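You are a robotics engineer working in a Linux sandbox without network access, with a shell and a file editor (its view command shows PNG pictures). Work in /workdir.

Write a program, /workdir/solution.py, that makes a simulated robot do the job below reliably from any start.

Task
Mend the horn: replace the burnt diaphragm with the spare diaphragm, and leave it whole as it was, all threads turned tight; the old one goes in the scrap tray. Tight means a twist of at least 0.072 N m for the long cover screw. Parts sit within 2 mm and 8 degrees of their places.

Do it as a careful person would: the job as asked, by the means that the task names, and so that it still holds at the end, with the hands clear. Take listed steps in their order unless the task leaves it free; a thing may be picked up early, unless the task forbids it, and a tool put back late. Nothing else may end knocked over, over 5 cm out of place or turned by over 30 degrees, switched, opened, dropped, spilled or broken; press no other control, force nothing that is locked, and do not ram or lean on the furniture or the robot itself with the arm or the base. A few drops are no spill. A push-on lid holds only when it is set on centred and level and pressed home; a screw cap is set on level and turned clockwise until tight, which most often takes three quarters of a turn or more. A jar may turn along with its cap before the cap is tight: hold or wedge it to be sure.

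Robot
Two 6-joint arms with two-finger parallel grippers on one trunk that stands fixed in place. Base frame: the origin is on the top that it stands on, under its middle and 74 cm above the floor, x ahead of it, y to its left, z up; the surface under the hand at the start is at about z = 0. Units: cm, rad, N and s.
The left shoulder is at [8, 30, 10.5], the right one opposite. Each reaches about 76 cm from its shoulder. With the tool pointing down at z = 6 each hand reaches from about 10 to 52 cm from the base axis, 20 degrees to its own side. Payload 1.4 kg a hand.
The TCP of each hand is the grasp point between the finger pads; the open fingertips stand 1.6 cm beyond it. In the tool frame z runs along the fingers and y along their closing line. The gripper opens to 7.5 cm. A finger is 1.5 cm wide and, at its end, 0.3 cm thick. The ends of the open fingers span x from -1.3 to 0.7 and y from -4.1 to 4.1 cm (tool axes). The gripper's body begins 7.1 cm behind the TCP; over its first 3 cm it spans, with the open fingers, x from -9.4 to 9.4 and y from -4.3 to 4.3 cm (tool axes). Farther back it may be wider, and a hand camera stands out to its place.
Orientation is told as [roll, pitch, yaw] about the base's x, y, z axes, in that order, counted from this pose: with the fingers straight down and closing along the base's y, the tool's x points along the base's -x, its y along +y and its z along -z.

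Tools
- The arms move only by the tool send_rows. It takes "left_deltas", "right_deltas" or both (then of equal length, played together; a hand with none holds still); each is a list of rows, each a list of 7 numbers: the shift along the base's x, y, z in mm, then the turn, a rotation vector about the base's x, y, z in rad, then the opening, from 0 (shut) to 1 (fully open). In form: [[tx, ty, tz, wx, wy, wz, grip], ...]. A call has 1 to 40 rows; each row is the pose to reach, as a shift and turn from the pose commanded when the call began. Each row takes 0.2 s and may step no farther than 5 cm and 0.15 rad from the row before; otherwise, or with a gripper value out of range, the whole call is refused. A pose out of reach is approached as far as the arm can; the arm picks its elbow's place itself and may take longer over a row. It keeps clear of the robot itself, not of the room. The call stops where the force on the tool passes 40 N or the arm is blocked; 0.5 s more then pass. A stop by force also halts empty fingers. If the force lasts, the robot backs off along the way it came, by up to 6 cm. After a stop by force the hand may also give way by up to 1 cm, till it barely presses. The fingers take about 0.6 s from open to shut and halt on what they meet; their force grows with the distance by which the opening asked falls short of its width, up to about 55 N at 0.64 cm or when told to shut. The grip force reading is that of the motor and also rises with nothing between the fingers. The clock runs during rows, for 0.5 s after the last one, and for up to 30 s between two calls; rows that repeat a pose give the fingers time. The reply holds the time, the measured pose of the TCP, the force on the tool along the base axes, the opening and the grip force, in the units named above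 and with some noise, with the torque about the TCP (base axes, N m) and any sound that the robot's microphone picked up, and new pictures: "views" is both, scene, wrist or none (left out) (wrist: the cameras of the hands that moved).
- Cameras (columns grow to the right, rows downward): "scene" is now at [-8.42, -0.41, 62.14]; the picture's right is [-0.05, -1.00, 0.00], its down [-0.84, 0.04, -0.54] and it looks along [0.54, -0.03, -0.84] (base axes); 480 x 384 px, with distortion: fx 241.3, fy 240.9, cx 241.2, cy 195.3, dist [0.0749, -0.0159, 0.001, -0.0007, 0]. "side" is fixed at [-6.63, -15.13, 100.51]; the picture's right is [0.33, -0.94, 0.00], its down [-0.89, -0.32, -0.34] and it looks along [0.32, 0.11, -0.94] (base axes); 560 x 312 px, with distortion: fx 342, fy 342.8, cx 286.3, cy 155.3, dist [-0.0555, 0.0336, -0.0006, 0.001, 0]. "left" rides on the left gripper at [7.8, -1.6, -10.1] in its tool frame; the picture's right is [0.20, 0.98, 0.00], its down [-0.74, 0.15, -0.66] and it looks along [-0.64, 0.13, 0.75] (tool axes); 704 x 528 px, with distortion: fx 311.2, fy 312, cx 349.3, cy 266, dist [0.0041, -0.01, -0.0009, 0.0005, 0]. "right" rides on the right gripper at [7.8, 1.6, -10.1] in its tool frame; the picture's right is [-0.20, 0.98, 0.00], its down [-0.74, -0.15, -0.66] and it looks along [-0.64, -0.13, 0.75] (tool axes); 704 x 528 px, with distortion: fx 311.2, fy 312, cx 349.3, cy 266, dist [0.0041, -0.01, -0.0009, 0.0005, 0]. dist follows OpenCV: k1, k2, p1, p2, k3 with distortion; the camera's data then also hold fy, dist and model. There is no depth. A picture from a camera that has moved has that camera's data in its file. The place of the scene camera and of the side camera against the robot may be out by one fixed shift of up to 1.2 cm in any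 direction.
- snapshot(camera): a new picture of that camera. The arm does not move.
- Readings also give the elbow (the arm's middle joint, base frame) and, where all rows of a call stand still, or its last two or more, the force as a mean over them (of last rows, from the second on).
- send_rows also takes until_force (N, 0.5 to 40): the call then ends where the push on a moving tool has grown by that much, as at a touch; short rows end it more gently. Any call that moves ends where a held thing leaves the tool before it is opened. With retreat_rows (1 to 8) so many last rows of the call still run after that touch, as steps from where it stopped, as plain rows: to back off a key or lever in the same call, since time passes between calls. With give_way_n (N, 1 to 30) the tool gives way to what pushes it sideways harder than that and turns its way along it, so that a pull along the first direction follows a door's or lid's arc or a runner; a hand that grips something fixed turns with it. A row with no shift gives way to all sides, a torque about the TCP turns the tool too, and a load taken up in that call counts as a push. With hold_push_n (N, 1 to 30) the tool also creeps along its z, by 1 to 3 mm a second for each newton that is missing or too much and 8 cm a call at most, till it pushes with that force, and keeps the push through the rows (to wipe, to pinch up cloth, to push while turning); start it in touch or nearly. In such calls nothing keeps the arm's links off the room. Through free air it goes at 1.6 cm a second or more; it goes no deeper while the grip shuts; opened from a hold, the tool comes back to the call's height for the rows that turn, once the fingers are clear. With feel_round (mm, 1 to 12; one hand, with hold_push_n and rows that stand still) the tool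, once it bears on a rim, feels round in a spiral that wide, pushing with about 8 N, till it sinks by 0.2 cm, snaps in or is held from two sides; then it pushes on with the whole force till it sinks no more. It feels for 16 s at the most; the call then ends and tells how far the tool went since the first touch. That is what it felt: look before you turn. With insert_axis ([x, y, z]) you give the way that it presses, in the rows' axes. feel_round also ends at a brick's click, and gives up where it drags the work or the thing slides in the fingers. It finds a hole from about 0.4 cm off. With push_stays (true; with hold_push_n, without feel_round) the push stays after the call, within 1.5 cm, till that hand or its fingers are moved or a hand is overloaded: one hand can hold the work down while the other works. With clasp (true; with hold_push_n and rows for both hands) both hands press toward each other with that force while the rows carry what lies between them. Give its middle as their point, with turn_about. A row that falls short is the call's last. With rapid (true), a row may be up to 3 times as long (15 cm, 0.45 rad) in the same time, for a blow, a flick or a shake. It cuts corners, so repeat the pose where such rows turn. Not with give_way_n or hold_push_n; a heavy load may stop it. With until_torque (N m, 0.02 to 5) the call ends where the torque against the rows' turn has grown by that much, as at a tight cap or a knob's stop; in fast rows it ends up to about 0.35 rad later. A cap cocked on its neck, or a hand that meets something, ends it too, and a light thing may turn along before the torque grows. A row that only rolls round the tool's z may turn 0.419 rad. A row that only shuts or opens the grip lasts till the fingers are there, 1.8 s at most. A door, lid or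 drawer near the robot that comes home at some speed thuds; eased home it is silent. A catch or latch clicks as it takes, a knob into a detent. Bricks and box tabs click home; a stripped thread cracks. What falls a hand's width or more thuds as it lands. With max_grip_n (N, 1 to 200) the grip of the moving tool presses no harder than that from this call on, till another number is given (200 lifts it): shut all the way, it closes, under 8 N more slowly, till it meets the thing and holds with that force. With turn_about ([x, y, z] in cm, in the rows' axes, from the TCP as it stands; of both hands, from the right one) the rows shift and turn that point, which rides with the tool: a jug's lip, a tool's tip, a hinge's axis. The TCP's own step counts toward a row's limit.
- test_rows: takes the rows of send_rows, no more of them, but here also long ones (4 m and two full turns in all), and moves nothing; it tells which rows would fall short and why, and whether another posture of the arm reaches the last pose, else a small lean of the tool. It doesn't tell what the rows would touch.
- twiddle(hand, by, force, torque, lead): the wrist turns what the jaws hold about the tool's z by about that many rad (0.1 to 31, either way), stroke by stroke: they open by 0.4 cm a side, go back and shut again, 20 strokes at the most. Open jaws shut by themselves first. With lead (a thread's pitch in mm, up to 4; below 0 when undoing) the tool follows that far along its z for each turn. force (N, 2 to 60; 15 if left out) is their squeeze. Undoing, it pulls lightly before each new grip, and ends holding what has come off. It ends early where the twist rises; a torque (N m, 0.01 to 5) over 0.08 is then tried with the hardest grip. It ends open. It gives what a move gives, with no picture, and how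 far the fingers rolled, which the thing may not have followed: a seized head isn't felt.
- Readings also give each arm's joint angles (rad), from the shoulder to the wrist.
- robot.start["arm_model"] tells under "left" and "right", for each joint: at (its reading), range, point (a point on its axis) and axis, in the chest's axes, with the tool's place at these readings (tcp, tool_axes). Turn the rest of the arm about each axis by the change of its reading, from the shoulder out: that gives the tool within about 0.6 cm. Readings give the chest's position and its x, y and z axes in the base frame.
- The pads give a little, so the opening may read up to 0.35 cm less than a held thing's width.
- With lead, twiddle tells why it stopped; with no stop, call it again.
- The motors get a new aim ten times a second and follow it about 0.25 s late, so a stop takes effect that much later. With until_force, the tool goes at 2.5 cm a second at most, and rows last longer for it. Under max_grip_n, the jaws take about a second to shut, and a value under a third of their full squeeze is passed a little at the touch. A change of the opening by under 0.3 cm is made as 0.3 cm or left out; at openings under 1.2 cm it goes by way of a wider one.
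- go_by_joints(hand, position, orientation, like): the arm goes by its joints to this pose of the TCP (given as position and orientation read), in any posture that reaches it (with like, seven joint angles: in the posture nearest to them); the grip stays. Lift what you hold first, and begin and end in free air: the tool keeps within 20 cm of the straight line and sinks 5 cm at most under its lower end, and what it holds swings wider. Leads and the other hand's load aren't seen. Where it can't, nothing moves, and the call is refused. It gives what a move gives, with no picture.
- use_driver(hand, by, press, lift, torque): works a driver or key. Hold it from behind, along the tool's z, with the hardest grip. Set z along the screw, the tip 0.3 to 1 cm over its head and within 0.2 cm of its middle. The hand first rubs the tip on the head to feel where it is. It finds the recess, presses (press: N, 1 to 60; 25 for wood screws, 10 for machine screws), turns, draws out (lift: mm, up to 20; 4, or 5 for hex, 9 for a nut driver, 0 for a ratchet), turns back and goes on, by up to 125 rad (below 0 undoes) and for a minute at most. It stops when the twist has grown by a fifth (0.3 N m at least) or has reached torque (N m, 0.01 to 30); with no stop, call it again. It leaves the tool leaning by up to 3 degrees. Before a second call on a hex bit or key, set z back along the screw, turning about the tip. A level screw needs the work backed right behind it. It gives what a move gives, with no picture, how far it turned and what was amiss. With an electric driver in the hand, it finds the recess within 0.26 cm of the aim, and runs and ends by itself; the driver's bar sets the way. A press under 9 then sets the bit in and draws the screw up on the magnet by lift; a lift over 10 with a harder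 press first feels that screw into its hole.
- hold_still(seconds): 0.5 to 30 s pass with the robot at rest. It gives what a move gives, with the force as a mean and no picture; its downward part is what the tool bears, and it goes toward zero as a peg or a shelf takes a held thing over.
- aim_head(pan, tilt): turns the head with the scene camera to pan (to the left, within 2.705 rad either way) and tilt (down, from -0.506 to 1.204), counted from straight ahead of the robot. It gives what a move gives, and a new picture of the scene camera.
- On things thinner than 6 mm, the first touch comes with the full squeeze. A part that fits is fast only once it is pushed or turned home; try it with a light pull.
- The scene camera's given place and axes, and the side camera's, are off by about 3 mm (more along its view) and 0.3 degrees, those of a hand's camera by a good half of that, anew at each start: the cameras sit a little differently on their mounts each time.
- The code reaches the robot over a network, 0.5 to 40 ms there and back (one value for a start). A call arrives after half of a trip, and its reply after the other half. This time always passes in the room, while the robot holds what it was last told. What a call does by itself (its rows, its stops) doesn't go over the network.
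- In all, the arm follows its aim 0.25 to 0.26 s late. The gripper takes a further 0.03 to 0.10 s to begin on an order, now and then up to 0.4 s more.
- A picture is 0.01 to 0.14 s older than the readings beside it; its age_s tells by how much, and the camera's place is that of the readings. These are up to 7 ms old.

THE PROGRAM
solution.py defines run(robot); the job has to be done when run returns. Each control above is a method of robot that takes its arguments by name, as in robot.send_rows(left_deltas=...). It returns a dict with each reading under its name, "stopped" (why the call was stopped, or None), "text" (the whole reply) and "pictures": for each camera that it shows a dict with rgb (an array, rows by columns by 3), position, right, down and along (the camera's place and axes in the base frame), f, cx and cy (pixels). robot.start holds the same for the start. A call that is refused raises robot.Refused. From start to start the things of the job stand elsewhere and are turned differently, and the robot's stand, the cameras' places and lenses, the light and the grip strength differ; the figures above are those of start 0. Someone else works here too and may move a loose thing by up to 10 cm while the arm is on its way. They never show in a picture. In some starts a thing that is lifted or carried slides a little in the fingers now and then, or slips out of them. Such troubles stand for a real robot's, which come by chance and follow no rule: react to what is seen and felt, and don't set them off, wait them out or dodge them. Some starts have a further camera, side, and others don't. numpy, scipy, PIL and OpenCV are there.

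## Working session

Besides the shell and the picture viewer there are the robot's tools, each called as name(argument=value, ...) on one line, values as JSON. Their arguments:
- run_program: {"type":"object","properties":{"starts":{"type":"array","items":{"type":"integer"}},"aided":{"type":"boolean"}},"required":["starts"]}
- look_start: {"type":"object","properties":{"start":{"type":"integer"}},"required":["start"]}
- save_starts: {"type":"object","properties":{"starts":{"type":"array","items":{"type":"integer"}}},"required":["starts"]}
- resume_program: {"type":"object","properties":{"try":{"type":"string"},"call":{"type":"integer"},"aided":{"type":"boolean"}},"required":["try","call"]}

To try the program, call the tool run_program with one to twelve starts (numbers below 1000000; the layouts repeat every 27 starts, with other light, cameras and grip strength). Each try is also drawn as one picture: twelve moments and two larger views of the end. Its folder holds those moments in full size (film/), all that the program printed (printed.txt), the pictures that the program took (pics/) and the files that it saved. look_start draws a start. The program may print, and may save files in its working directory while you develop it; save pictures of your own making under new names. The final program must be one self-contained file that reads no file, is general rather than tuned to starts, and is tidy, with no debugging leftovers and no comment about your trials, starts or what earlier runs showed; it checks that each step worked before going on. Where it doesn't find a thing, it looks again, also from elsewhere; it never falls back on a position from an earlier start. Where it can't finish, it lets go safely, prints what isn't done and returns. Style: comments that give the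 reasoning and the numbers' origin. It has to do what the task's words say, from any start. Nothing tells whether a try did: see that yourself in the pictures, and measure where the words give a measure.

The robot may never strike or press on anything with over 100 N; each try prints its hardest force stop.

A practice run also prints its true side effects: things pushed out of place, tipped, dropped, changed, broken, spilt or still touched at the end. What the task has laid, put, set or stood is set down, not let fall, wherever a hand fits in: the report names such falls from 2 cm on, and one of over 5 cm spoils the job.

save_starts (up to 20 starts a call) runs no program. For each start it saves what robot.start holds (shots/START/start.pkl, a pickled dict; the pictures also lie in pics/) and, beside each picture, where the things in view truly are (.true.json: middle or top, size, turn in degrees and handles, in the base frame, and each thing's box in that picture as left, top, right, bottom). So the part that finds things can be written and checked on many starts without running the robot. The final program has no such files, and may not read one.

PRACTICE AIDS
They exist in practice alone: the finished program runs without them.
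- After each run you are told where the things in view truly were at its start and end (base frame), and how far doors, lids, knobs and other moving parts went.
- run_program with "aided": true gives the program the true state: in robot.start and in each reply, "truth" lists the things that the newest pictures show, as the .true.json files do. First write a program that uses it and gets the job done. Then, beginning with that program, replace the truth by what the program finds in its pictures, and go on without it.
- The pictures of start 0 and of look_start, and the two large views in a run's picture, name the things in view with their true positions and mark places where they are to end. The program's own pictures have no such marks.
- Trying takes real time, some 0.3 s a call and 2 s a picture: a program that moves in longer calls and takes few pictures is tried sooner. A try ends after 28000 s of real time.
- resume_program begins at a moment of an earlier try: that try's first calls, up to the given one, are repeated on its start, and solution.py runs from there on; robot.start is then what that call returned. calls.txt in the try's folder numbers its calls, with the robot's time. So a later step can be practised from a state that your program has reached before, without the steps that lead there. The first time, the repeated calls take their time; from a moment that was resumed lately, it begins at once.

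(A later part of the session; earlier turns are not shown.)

View /workdir/runs/028_start0/film.png

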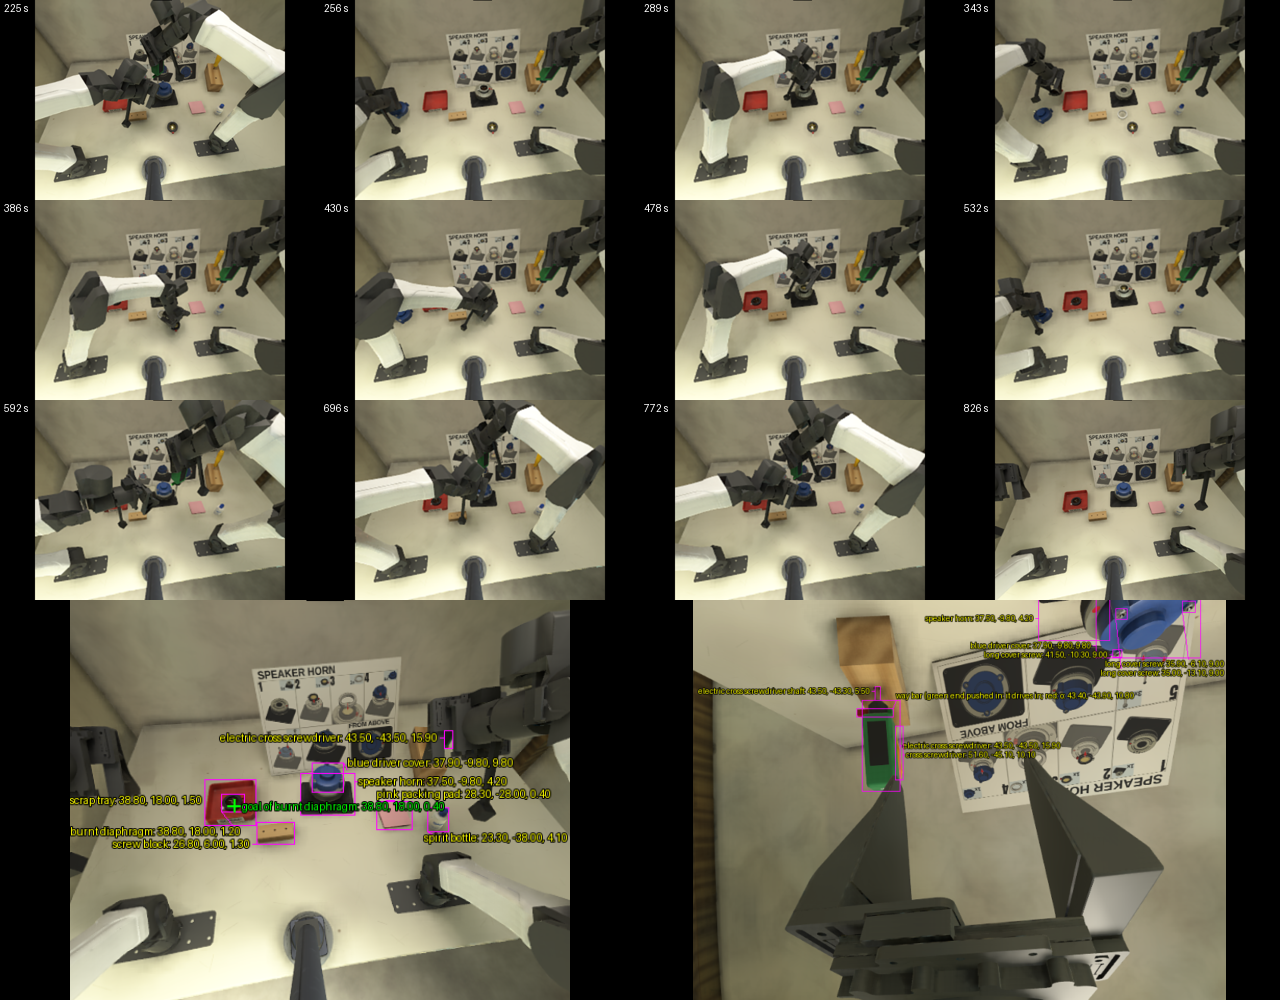

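```bash
cd /workdir; wc -l src/*.py; cat src/a_head.py src/b_vision.py
```

```text
   73 src/a_head.py
  464 src/b_vision.py
  405 src/c_arm.py
   63 src/d_models.py
  255 src/e_bench.py
  249 src/f_parts.py
  259 src/g_job.py
   11 src/h_run.py
 1779 total
import collections
import itertools

import cv2
import numpy as np
from scipy.spatial.distance import cdist


# ---------------------------------------------------------------- geometry
# Poses are 4 x 4 matrices; lengths are in cm and angles in rad throughout.

UP = np.array([0., 0., 1.])


def rot(w):
    return cv2.Rodrigues(np.array(w, float))[0]


def rotvec(R):
    sine = np.array([R[2, 1] - R[1, 2], R[0, 2] - R[2, 0], R[1, 0] - R[0, 1]]) / 2
    size = np.linalg.norm(sine)
    angle = np.arctan2(size, (np.trace(R) - 1) / 2)
    return sine * angle / max(size, 1e-12) if angle < 3 else cv2.Rodrigues(np.array(R))[0].ravel()


def frame(R=np.eye(3), p=(0, 0, 0)):
    T = np.eye(4)
    T[:3, :3], T[:3, 3] = R, p
    return T


def shift(x=0., y=0., z=0.):
    return frame(p=(x, y, z))


def upright(p, yaw=0.):
    return frame(rot(yaw * UP), p)


def inv(T):
    return frame(T[:3, :3].T, -T[:3, :3].T @ T[:3, 3])


def apply(T, points):
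    return np.asarray(points, float) @ T[:3, :3].T + T[:3, 3]


def nudge(T, d):
    """T shifted by d[:3] and turned by d[3:], both in its own axes."""
    return T @ frame(rot(d[3:]), d[:3])


def gap(A, B):
    """The nudge that takes A to B."""
    D = inv(A) @ B
    return np.r_[D[:3, 3], rotvec(D[:3, :3])]


def blend(A, B, share):
    return nudge(A, share * gap(A, B))


def yaw_of(T):
    return np.arctan2(T[1, 0], T[0, 0])


def wrap(angle):
    return (angle + np.pi) % (2 * np.pi) - np.pi


def hand_pose(p, heading, tilt):
    """TCP at p, closing line level, fingers leaning by tilt from straight down toward heading."""
    return frame(rot(heading * UP) @ rot([0, -tilt, 0]) @ np.diag([-1., 1., -1.]), p)


# ---------------------------------------------------------------- pictures

class View:
    """One picture with its lens. Colours are kept as (brightness, blueness, redness)."""

    def __init__(self, picture):
        self.focal = np.array([picture['f'], picture.get('fy', picture['f'])])
        self.centre = np.array([picture['cx'], picture['cy']])
        self.dist = np.array(picture.get('dist', np.zeros(5)), float)
        u, _, vt = np.linalg.svd(np.array([picture[k] for k in ('right', 'down', 'along')], float).T)
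        self.pose = frame(u @ vt, picture['position'])
        # Most of the brighter pixels are table; scaling them to its colour evens out light and cast.
        pixels = picture['rgb'][::4, ::4].reshape(-1, 3)
        bright = pixels[np.argsort(pixels.sum(1))[len(pixels) * 6 // 10:len(pixels) * 9 // 10]]
        self.rgb = (picture['rgb'] * ([170, 163, 135] / np.median(bright, axis=0))).astype(np.float32)
        r, g, b = np.moveaxis(self.rgb, 2, 0)
        self.colour = cv2.GaussianBlur(np.dstack([.3 * r + .5 * g + .2 * b, b - (r + g) / 2, r - g]), (0, 0), .7)
        self.light = cv2.blur(self.colour[..., 0], (9, 9))
        self.hidden = np.zeros(r.shape, bool)
        self.gauged = []        # the arms whose pose this picture has confirmed so far

    def pixel(self, points):
        """Pixels of points in the camera's axes (OpenCV's lens model)."""
        a, b = np.moveaxis(points[..., :2] / np.maximum(points[..., 2:], .1), -1, 0)
        k1, k2, p1, p2, k3 = self.dist
        r2 = np.minimum(a * a + b * b, 3.)
        k = 1 + r2 * (k1 + r2 * (k2 + r2 * k3))
        return np.stack([a * k + 2 * p1 * a * b + p2 * (r2 + 2 * a * a),
                         b * k + p1 * (r2 + 2 * b * b) + 2 * p2 * a * b], -1) * self.focal + self.centre

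    def ray(self, pixels):
        pixels = np.asarray(pixels, float)
        ray = np.concatenate([(pixels - self.centre) / self.focal, np.ones_like(pixels[..., :1])], -1)
        for _ in range(6):
            ray[..., :2] += (pixels - self.pixel(ray)) / self.focal
        return ray

    def shows(self, pixels, border=4):
        rows, columns = self.hidden.shape
        u, v = np.round(pixels).astype(int).T
        inside = (u >= border) & (v >= border) & (u < columns - border) & (v < rows - border)
        return inside & ~self.hidden[v.clip(0, rows - 1), u.clip(0, columns - 1)]

    def sample(self, pixels):
        pixels = pixels.astype(np.float32)
        return cv2.remap(self.colour, pixels[..., 0], pixels[..., 1], cv2.INTER_LINEAR,
                         borderMode=cv2.BORDER_REPLICATE)


# Mean and spread of each material's (brightness, blueness, redness), read off the pictures.
MATERIALS = {
    'table': ((150, -30, 6), (40, 11, 4)), 'black': ((30, -2, 0), (12, 5, 4)),
    'steel': ((115, -15, 3), (40, 22, 6)), 'chrome': ((120, -8, 0), (60, 12, 6)),
    'bright': ((145, -20, 3), (35, 12, 6)), 'gold': ((95, -45, 10), (50, 20, 10)),
    'blue': ((62, 46, -20), (22, 14, 9)), 'red': ((85, -50, 100), (30, 20, 25)),
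    'wood': ((115, -56, 28), (30, 12, 6)), 'yellow': ((130, -125, 40), (30, 25, 15)),
    'green': ((65, -15, -46), (22, 12, 14)), 'pink': ((155, -26, 50), (35, 12, 12))}
MEAN, SPREAD = np.array(list(MATERIALS.values()), float).transpose(1, 0, 2)
BLACK, STEEL, SHINY, BLUE = (list(MATERIALS).index(name) for name in ('black', 'steel', 'bright', 'blue'))
COLOURED = [BLACK, *range(BLUE, len(MATERIALS))]


def labels(view):
    """The material that each pixel looks most like. Shade changes the brightness but hardly the hue."""
    hue, hues = (colour[..., 1:] / (colour[..., :1] + 15) * [1, 1.5] for colour in (view.colour, MEAN))
    label = ((hue[:, :, None] - hues) ** 2).sum(3).argmin(2)
    plain = label < BLUE
    label[plain] = np.where(view.colour[plain, 0] < 100, BLACK, 0)
    return label


def line_points(a, b, step):
    """Points along a line, each with the line's direction: rows of six."""
    length = np.linalg.norm(b - a)
    shares = np.linspace(0, 1, int(length / step) + 3)[1:-1, None]
    return np.c_[a + shares * (b - a), 0 * shares + (b - a) / length]


def grazing(eye, centre, radius):
    """The two directions from a circle's centre to where lines from eye touch it."""
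    away = eye - centre
    swing = np.arccos(min(1, radius / np.linalg.norm(away)))
    return [np.array([np.cos(a), np.sin(a)]) for a in np.arctan2(away[1], away[0]) + np.array([swing, -swing])]


def slab(eye, rays, low, high):
    a, b = (low - eye) / rays, (high - eye) / rays
    return np.minimum(a, b), np.maximum(a, b)


class Box:
    """A box between x, y and z limits whose edges are rounded by fillet.

    Outline points lie step apart and keep trim away from the corners; with step 0 it only hides things.
    """

    def __init__(self, material, x, y, z, fillet=0., trim=0., step=.3):
        self.material = list(MATERIALS).index(material)
        limits = np.array([(-e, e) if np.isscalar(e) else e for e in (x, y, z)], float)
        self.middle, self.core = limits.mean(1), np.ptp(limits, axis=1) / 2 - fillet
        self.fillet, self.trim, self.step = fillet, trim, step
        self.faces = np.eye(3)
        if fillet:
            slants = [[np.cos(a), np.sin(a), 0] for a in np.pi / 8 * np.array([1, 2, 3, 5, 6, 7])]
            self.faces = np.vstack([self.faces] + [np.roll(slants, k, axis=1) for k in range(3)])

    def hit(self, eye, rays):
        """How far along each ray it is met; inf where it is missed."""
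        half = abs(self.faces) @ self.core + self.fillet
        enter, leave = slab(self.faces @ (eye - self.middle), rays @ self.faces.T, -half, half)
        enter, leave = enter.max(1), leave.min(1)
        return np.where((enter < leave) & (enter > 0), enter, np.inf)

    def outline(self, eye):
        parts = [np.zeros((0, 6))]
        for k, signs in itertools.product(range(3 if self.step else 0), itertools.product((1, -1), repeat=2)):
            others = [(k + 1) % 3, (k + 2) % 3]
            corner = self.core[others] * signs
            outs = grazing((eye - self.middle)[others], corner, self.fillet) if self.fillet else [np.zeros(2)]
            for out in outs:
                if (out * signs >= 0).all() and self.core[k] > self.trim:
                    a, b = [np.roll([end * (self.core[k] - self.trim), *(corner + self.fillet * out)], k)
                            for end in (-1, 1)]
                    parts.append(line_points(self.middle + a, self.middle + b, self.step))
        return np.vstack(parts)

    def distance(self, points):
        beyond = abs(points - self.middle) - self.core
        return np.linalg.norm(np.maximum(beyond, 0), axis=1) + np.minimum(beyond.max(1), 0) - self.fillet

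    def corners(self):
        return self.middle + (self.core + self.fillet) * list(itertools.product((1, -1), repeat=3))


class Drum:
    """An upright cylinder, or with a bore a tube.

    edges names those that show as sharp lines: top, bottom, sides, inner top (i), inner bottom (j).
    """

    def __init__(self, material, radius, z, at=(0, 0), bore=0., edges='tbs', step=.3):
        self.material = list(MATERIALS).index(material)
        self.radius, self.z, self.at = radius, z, np.array(at, float)
        self.bore, self.edges, self.step = bore, edges, step

    def hit(self, eye, rays):
        def within(radius):
            o, d = eye[:2] - self.at, rays[:, :2]
            a, b = (d * d).sum(1), d @ o
            root = b * b - a * (o @ o - radius ** 2)
            half = np.sqrt(np.maximum(root, 0))
            return np.where(root > 0, (-b - half) / a, np.inf), np.where(root > 0, (half - b) / a, -np.inf)

        (a, b), (c, d) = slab(eye[2], rays[:, 2], *self.z), within(self.radius)
        enter, leave = np.maximum(a, c), np.minimum(b, d)
        if self.bore:
            a, b = within(self.bore)
            enter = np.where((enter > a) & (enter < b), b, enter)
        return np.where((enter < leave) & (enter > 0), enter, np.inf)

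    def outline(self, eye):
        parts, (low, high) = [np.zeros((0, 6))], self.z
        for name, radius, z in (('t', self.radius, high), ('b', self.radius, low),
                                ('i', self.bore, high), ('j', self.bore, low)):
            if name in self.edges:
                a = np.linspace(0, 2 * np.pi, max(16, int(2 * np.pi * radius / self.step)), endpoint=False)
                c, s = np.cos(a), np.sin(a)
                parts.append(np.c_[self.at + radius * np.c_[c, s], 0 * a + z, -s, c, 0 * a])
        for out in grazing(eye[:2], self.at, self.radius) if 's' in self.edges else []:
            foot = self.at + self.radius * out
            parts.append(line_points(np.r_[foot, low], np.r_[foot, high], self.step))
        return np.vstack(parts)

    def distance(self, points):
        beyond = np.c_[np.linalg.norm(points[:, :2] - self.at, axis=1) - self.radius,
                       np.maximum(self.z[0] - points[:, 2], points[:, 2] - self.z[1])]
        return np.linalg.norm(np.maximum(beyond, 0), axis=1) + np.minimum(beyond.max(1), 0)

    def corners(self):
        angles = np.linspace(0, 2 * np.pi, 8 if self.radius > 1 else 3, endpoint=False)
        return np.array([[*self.at + self.radius * np.array([np.cos(a), np.sin(a)]), z] for a in angles for z in self.z])


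class Rod(Drum):
    """A thin shiny drum. It mirrors the room, so it is found by its width and not by its colour."""

    def __init__(self, radius, z):
        super().__init__('chrome', radius, z, edges='')


def cast(scene, rays):
    """Depth and material of the first solid on each ray; scene lists (solids, their pose in the camera)."""
    depth, material = np.full(len(rays), np.inf), np.zeros(len(rays), int)
    for solids, T in scene:
        eye, turned = inv(T)[:3, 3], rays @ T[:3, :3] + 1e-9
        for solid in solids:
            reach = solid.hit(eye, turned)
            material[reach < depth] = solid.material
            depth = np.minimum(depth, reach)
    return depth, material


class Edges:
    """The points of a model's outline that are in sight and have a change of colour across them."""

    def __init__(self, view, solids, T, others=()):
        rows = np.vstack([s.outline(inv(T)[:3, 3]) for s in solids])
        seen = apply(T, rows[:, :3])
        rows = rows[(seen[:, 2] > 2) & view.shows(view.pixel(seen))]
        seen = apply(T, rows[:, :3])
        pixels = view.pixel(seen)
        along = view.pixel(apply(T, rows[:, :3] + .01 * rows[:, 3:])) - pixels
        normals = np.c_[-along[:, 1], along[:, 0]] / (np.linalg.norm(along, axis=1, keepdims=True) + 1e-9)
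        # Rays 0.4 and 2 px to either side tell whether the edge is hidden, and what lies beside it.
        rays, across = seen / seen[:, 2:], np.c_[normals / view.focal, np.zeros(len(rows))]
        depth, material = cast([(solids, T), *others], np.vstack([rays + k * across for k in (.4, -.4, 2, -2)]))
        depth, material = depth.reshape(4, -1)[:2], material.reshape(4, -1)
        keep = (depth.max(0) > seen[:, 2] - .15) & (depth.min(0) > seen[:, 2] - .6)
        keep &= (material[0] == material[2]) & (material[1] == material[3])
        # The steel plate mirrors what stands on it, so no edge shows at the foot of that.
        keep &= ~((material[:2] == STEEL).any(0) & (rows[:, 2] < .3))
        shiny = keep & np.isin(material[:2], (SHINY, BLUE)).any(0)
        step = MEAN[material[0]] - MEAN[material[1]]
        weights = step / (SPREAD[material[0]] ** 2 + SPREAD[material[1]] ** 2)
        contrast = (weights * step).sum(1)
        keep = keep & (contrast > 2) | shiny
        self.points, self.pixels, self.normals = rows[keep, :3], pixels[keep], normals[keep]
        # The expected step scores 1; in shade, where all steps are smaller, they count for more.
        expected = (MEAN[material[0], 0] + MEAN[material[1], 0])[keep] / 2
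        light = view.light[tuple(np.round(self.pixels).astype(int).T[::-1])]
        self.weights = weights[keep] * (np.clip((expected + 25) / (light + 25), .8, 1.7) / (contrast[keep] + 1e-9))[:, None]
        # Bright metal may be lighter or darker than what is beside it: a step either way will do.
        self.shiny = shiny[keep]
        self.weights[self.shiny] = np.outer(5 / (light[self.shiny] + 25), [1, .5, 0])


def match(view, pixels, normals, weights, reach, either=False):
    """For each point the nearby picture edge along its normal, and how much it is trusted (0 to 1)."""
    offsets = np.arange(-reach, reach + .01, .5)
    across, along = normals[:, None], np.c_[normals[:, 1], -normals[:, 0]][:, None]
    at = pixels[:, None] + offsets[:, None] * across
    step = sum(view.sample(at + k * along + 1.2 * across) - view.sample(at + k * along - 1.2 * across)
               for k in (-1.5, 0, 1.5)) / 3
    step *= weights[:, None]
    strength = np.where(np.reshape(either, (-1, 1)), np.linalg.norm(step, axis=2), step.sum(2))
    before, here, after = strength[:, :-2], strength[:, 1:-1], strength[:, 2:]
    score = np.where((here >= before) & (here > after),
                     np.minimum(here, .6) * (1 - .5 * (offsets[1:-1] / reach) ** 2), -1)
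    best = np.arange(len(pixels)), score.argmax(1)
    bend = np.minimum(before[best] - 2 * here[best] + after[best], -1e-6)
    offset = offsets[1:-1][best[1]] + .25 * (before[best] - after[best]) / bend
    trust = np.where(score[best] > 0, np.clip((here[best] - .1) / .3, 0, 1), 0)
    return pixels + np.where(trust > 0, offset, 0)[:, None] * normals, trust


def match_rod(view, rod, T, others, reach):
    """Points on a rod's axis, their normals and places in the picture, and how much these are trusted."""
    points = np.outer(np.arange(*rod.z, .2)[1:], UP)
    seen = apply(T, points)
    pixels = view.pixel(seen)
    along = (pixels[-1] - pixels[0]) / np.linalg.norm(pixels[-1] - pixels[0])
    normal = np.array([-along[1], along[0]])
    half = np.linalg.norm(view.pixel(seen + rod.radius * np.cross(T[:3, 2], seen) /
                                     np.linalg.norm(np.cross(T[:3, 2], seen), axis=1, keepdims=True)) - pixels, axis=1)
    offsets, across = np.arange(-reach, reach + .01, .25), np.arange(-reach - 12, reach + 12, .5)
    at = pixels[:, None] + across[:, None] * normal
    change = sum(view.sample(at + k * along + .5 * normal) - view.sample(at + k * along - .5 * normal)
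                 for k in (-2, 0, 2)) / 3
    # The rod is a band in which the colour keeps changing, with calm on both sides; blur widens it by 1.5 px.
    busy = 1 - np.exp(-((change * [1, 1.5, 2]) ** 2).sum(2) / 4 ** 2)
    beyond = abs(across - offsets[:, None]) - half[:, None, None] - 1.5
    score = (busy[:, None] * -np.sin(np.pi * np.clip(beyond / 4, -1, 1))).sum(2)
    free = view.shows(pixels - 5 * normal) & view.shows(pixels + 5 * normal)
    free &= cast(others, seen / seen[:, 2:])[0] > seen[:, 2]
    score = cv2.blur(score * free[:, None], (1, 11))
    trust = np.clip(score.max(1) / 3, 0, 1) * free
    return points, np.tile(normal, (len(points), 1)), pixels + offsets[score.argmax(1), None] * normal, trust


def best_shift(view, edges, reach):
    """The shift in the picture, of up to reach pixels, at which the whole outline fits best."""
    smooth = cv2.GaussianBlur(view.colour, (0, 0), 1.8)
    slopes = [cv2.Sobel(smooth, -1, dx, 1 - dx) * .6 * ~view.hidden[..., None] for dx in (1, 0)]
    gx, gy = [np.pad(g, ((reach, reach), (reach, reach), (0, 0))) for g in slopes]
    some = slice(None, None, max(1, len(edges.pixels) // 200))
    score = 0
    for (u, v), (nx, ny), w, either in zip(np.round(edges.pixels[some]).astype(int), edges.normals[some],
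                                           edges.weights[some], edges.shiny[some]):
        window = np.s_[v:v + 2 * reach + 1:2, u:u + 2 * reach + 1:2]
        step = (gx[window] * nx + gy[window] * ny) * w
        score = score + np.clip(np.linalg.norm(step, axis=2) if either else step.sum(2), -.15, .45)
    row, column = np.unravel_index(score.argmax(), score.shape)
    return np.array([2. * column - reach, 2. * row - reach])


def pixel_slopes(view, T, points, normals):
    """How far each point moves along its normal in the picture for each of the six nudges of T."""
    seen = apply(T, points)
    base = view.pixel(seen)
    g = np.stack([((view.pixel(seen + 1e-3 * axis) - base) * normals).sum(1) * 1e3 for axis in T[:3, :3].T], 1)
    return base, np.c_[g, np.cross(points, g)]


class Fit:
    """The pose of a model in the camera that puts its outline on the picture's edges.

    guess and doubt (its covariance) are what is known beforehand. share is the part of the outline
    that ends within a pixel of an edge, count the number of such points.
    """
    # Neighbouring points err alike, so each counts as a measurement good to 0.8 px only.
    NOISE = .8

    def __init__(self, view, solids, guess, doubt, others=(), start=None):
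        self.pose, self.prior, self.doubt = guess if start is None else start, doubt, doubt
        self.share, self.count, self.needed = 0., 0, .45
        known = np.linalg.inv(doubt)
        edges = Edges(view, solids, self.pose, others)
        if len(edges.points) < 12:
            return
        _, J = pixel_slopes(view, self.pose, edges.points, edges.normals)
        unsure = 3 * np.sqrt(((J @ doubt) * J).sum(1).max())
        # In the wrong place up to 0.4 of an outline meets edges by chance, and more if it may roam.
        self.needed = np.interp(unsure, (10, 30), (.45, .56))
        if unsure > 9 and start is None:
            wanted = edges.normals @ best_shift(view, edges, int(min(unsure, 70)))
            self.pose = nudge(guess, np.linalg.solve(J.T @ J / 50 + known, J.T @ wanted / 50))
        for reach in (9, 7, 5, 4, 3, 2.5, 2.5)[0 if unsure > 5 else 2:]:
            edges = Edges(view, solids, self.pose, others)
            if len(edges.points) < 12:
                return
            found = [(edges.points, edges.normals, *match(view, edges.pixels, edges.normals, edges.weights, reach, edges.shiny))]
            found += [match_rod(view, solid, self.pose, others, reach) for solid in solids if isinstance(solid, Rod)]
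            points, normals, aims, trust = (np.concatenate(part) for part in zip(*found))
            for _ in range(3):
                pixels, J = pixel_slopes(view, self.pose, points, normals)
                miss = ((aims - pixels) * normals).sum(1)
                weight = trust / (1 + (4 * miss / reach) ** 2) ** 2 / (self.NOISE * reach / 2.5) ** 2
                info = J.T @ (J * weight[:, None]) + known
                self.pose = nudge(self.pose, np.linalg.solve(
                    info, J.T @ (weight * miss) + known @ gap(self.pose, guess)))
        self.good, self.points = (trust > .3) & (abs(miss) < 1), points
        self.doubt, self.count = np.linalg.inv(info), int(self.good.sum())
        self.share = self.good[:len(edges.points)].mean()

    def sound(self):
        return self.share > self.needed and self.count >= 18


# The two fingers as a hand camera sees them: corners in the right tool's axes, y counted from the
# finger's inner face (measured from the pictures). The left hand is the mirror image.
FINGER_OUTLINES = (
    np.array([[-4.93, -.22, -3.15], [-.7, -.01, 1.66], [.49, -.06, 1.87], [.64, -.28, 1.74],
              [.65, -.75, -1.02], [.57, -2.36, -4.7], [.42, -2.49, -6.74]]),
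    np.array([[.58, 2.5, -6.1], [.61, 2.5, -5.22], [.63, .74, -1.02], [.63, .26, 1.78],
              [.39, .02, 2.05], [-1.08, -.04, 1.14], [-6.37, .3, -4.77]]))


def finger_outlines(mirror, width):
    return [(outline + [0, side * width / 2, 0]) * [1, mirror, 1] for side, outline in zip((-1, 1), FINGER_OUTLINES)]


def hide_gripper(view, mount, mirror, width):
    """Mark the part of a hand camera's picture that the gripper itself covers."""
    w = width / 2
    first, second = finger_outlines(mirror, width)
    slide = np.array([[.5, -2.5 - w, -6.7], [.6, 3.7 - w, -6.2], [-2, 3.7 - w, -6.2], [.6, 3.7 - w, -7.6],
                      [.5, -2.5 - w, -7.2]]) * [1, mirror, 1]
    root = np.array([[.6, 2.5 + w, -6.1], [-6, 3.2 + w, -5.5], [-8, 3.2 + w, -7.2], [-8, w, -7.2],
                     [.6, w, -6.1]]) * [1, mirror, 1]
    body = np.array([[x, y, z] for x, z in ((.7, -7.4), (-8, -7), (2, -12)) for y in (4.4, -4.4)])
    mask = np.zeros(view.hidden.shape, np.uint8)
    for corners in (first, second, slide, body, np.vstack([first[[0, 5, 6]], slide[:1]]),
                    np.vstack([second[[0, 6]], root])):
        pixels = view.pixel(apply(inv(mount), corners)).round().astype(np.int32)
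        cv2.fillPoly(mask, [pixels if corners is first or corners is second else cv2.convexHull(pixels)], 1)
    mask[470:, 150:560] = 1
    view.hidden = cv2.dilate(mask, cv2.getStructuringElement(cv2.MORPH_ELLIPSE, (11, 11))) > 0


def fit_mount(view, given, mirror, width):
    """Where the camera really sits in the tool's axes: a millimetre or two from the given place."""
    points, directions = [], []
    for outline in finger_outlines(mirror, width):
        for a, b in zip(outline, outline[1:]):
            length = np.linalg.norm(b - a)
            for share in np.linspace(0, 1, max(2, int(length / .15)) + 2)[1:-1]:
                if (a + share * (b - a))[0] > -3:
                    points.append(apply(inv(given), a + share * (b - a)))
                    directions.append(given[:3, :3].T @ (b - a) / length)
    points, directions = np.array(points), np.array(directions)
    T, known = np.eye(4), np.diag(np.r_[[.2] * 3, [.004] * 3] ** -2)
    for reach in (10, 8, 6, 4, 3, 2.5, 2.5):
        pixels = view.pixel(apply(T, points))
        along = view.pixel(apply(T, points + .01 * directions)) - pixels
        normals = mirror * np.c_[-along[:, 1], along[:, 0]] / np.linalg.norm(along, axis=1, keepdims=True)
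        aims, trust = match(view, pixels, normals, np.tile([1 / 90, 0, 0], (len(points), 1)), reach)
        for _ in range(3):
            pixels, J = pixel_slopes(view, T, points, normals)
            miss = ((aims - pixels) * normals).sum(1)
            weight = trust / (1 + (4 * miss / reach) ** 2) ** 2 / (reach / 2.5) ** 2
            T = nudge(T, np.linalg.solve(J.T @ (J * weight[:, None]) + known,
                                         J.T @ (weight * miss) + known @ gap(T, np.eye(4))))
    return given @ inv(T)


def patches(view, label, colour, height, areas):
    """The places, at that height, of the patches of that colour and size."""
    mask = (label == list(MATERIALS).index(colour)) & ~view.hidden
    _, _, stats, centres = cv2.connectedComponentsWithStats(mask.astype(np.uint8))
    rays = view.ray(centres[1:]) @ view.pose[:3, :3].T
    depths = (height - view.pose[2, 3]) / np.minimum(rays[:, 2], -1e-3)
    sizes = stats[1:, cv2.CC_STAT_AREA] * depths ** 2 / view.focal.prod()
    return (view.pose[:3, 3] + rays * depths[:, None])[(depths > 0) & (sizes > areas[0]) & (sizes < areas[1])]


def dark_rings(view, gleaming):
    """Poses, the likeliest first, at which the table shows a diaphragm's dark ring and its red tab.

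    The picture is redrawn as a map at the height of the ring's top. The ring has to be darker than
    what is round most of it and, if gleaming, than its middle.
    """
    step = .35
    grid = np.moveaxis(np.mgrid[0:62:step, -62:62:step, 1:2][..., 0], 0, -1)
    seen = apply(inv(view.pose), grid)
    pixels = view.pixel(seen)
    shown = view.shows(pixels.reshape(-1, 2)).reshape(grid.shape[:2]) & (seen[..., 2] > 2)
    light, _, red = np.moveaxis(view.sample(pixels), 2, 0)

    def around(values, radius, count):
        return np.array([np.roll(values, np.round(-radius / step * np.array([np.cos(a), np.sin(a)])).astype(int), (0, 1))
                         for a in np.linspace(0, 2 * np.pi, count, endpoint=False)])

    shade = np.where(shown, np.log(light + 20), np.nan)
    ring = around(shade, 2.3, 12)
    score = np.quantile(np.nan_to_num(around(shade, 3.9, 12) - ring), .4, axis=0)
    if gleaming:
        score = np.minimum(score, np.median(np.nan_to_num(around(shade, .5, 4).max(0) - ring), axis=0))
    score = cv2.blur(score, (3, 3))
    peaks = np.argwhere((score > .15) & (score == cv2.dilate(score, np.ones((15, 15)))))
    redness = np.max([around(shown * red / (light + 20), radius, 36) for radius in (2.7, 3.1, 3.5)], axis=0)
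    return [upright(grid[i, j] - UP, np.radians(90 + 10 * redness[:, i, j].argmax()))
            for i, j in sorted(peaks, key=lambda peak: -score[tuple(peak)])]


def agreement(view, label, scene):
    """How much of the solids in scene has their colours in the picture, each colour counting alike."""
    corners = view.pixel(np.vstack([apply(T, solid.corners()) for solids, T in scene for solid in solids]))
    pixels = np.stack(np.meshgrid(*np.linspace(corners.min(0), corners.max(0), 40).T), -1).reshape(-1, 2)
    pixels = pixels[view.shows(pixels)]
    material = cast(scene, view.ray(pixels))[1]
    found = label[tuple(pixels.round().astype(int).T[::-1])]
    shares = [np.mean(found[material == k] == k) for k in COLOURED if (material == k).sum() > 5]
    return np.mean(shares) if shares else 1.


def hide_spheres(view, spheres):
    """Mark the part of the picture that these spheres (base axes) cover, with 1 cm to spare."""
    mask, seen = np.zeros(view.hidden.shape, np.uint8), apply(inv(view.pose), spheres[:, :3])
    for point, pixel, radius in zip(seen, view.pixel(seen), spheres[:, 3] + 1):
        if point[2] > max(radius, .6 * np.linalg.norm(point[:2])):
            cv2.circle(mask, pixel.round().astype(int), int(view.focal[0] * radius / point[2]), 1, -1)
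    view.hidden |= mask > 0
```

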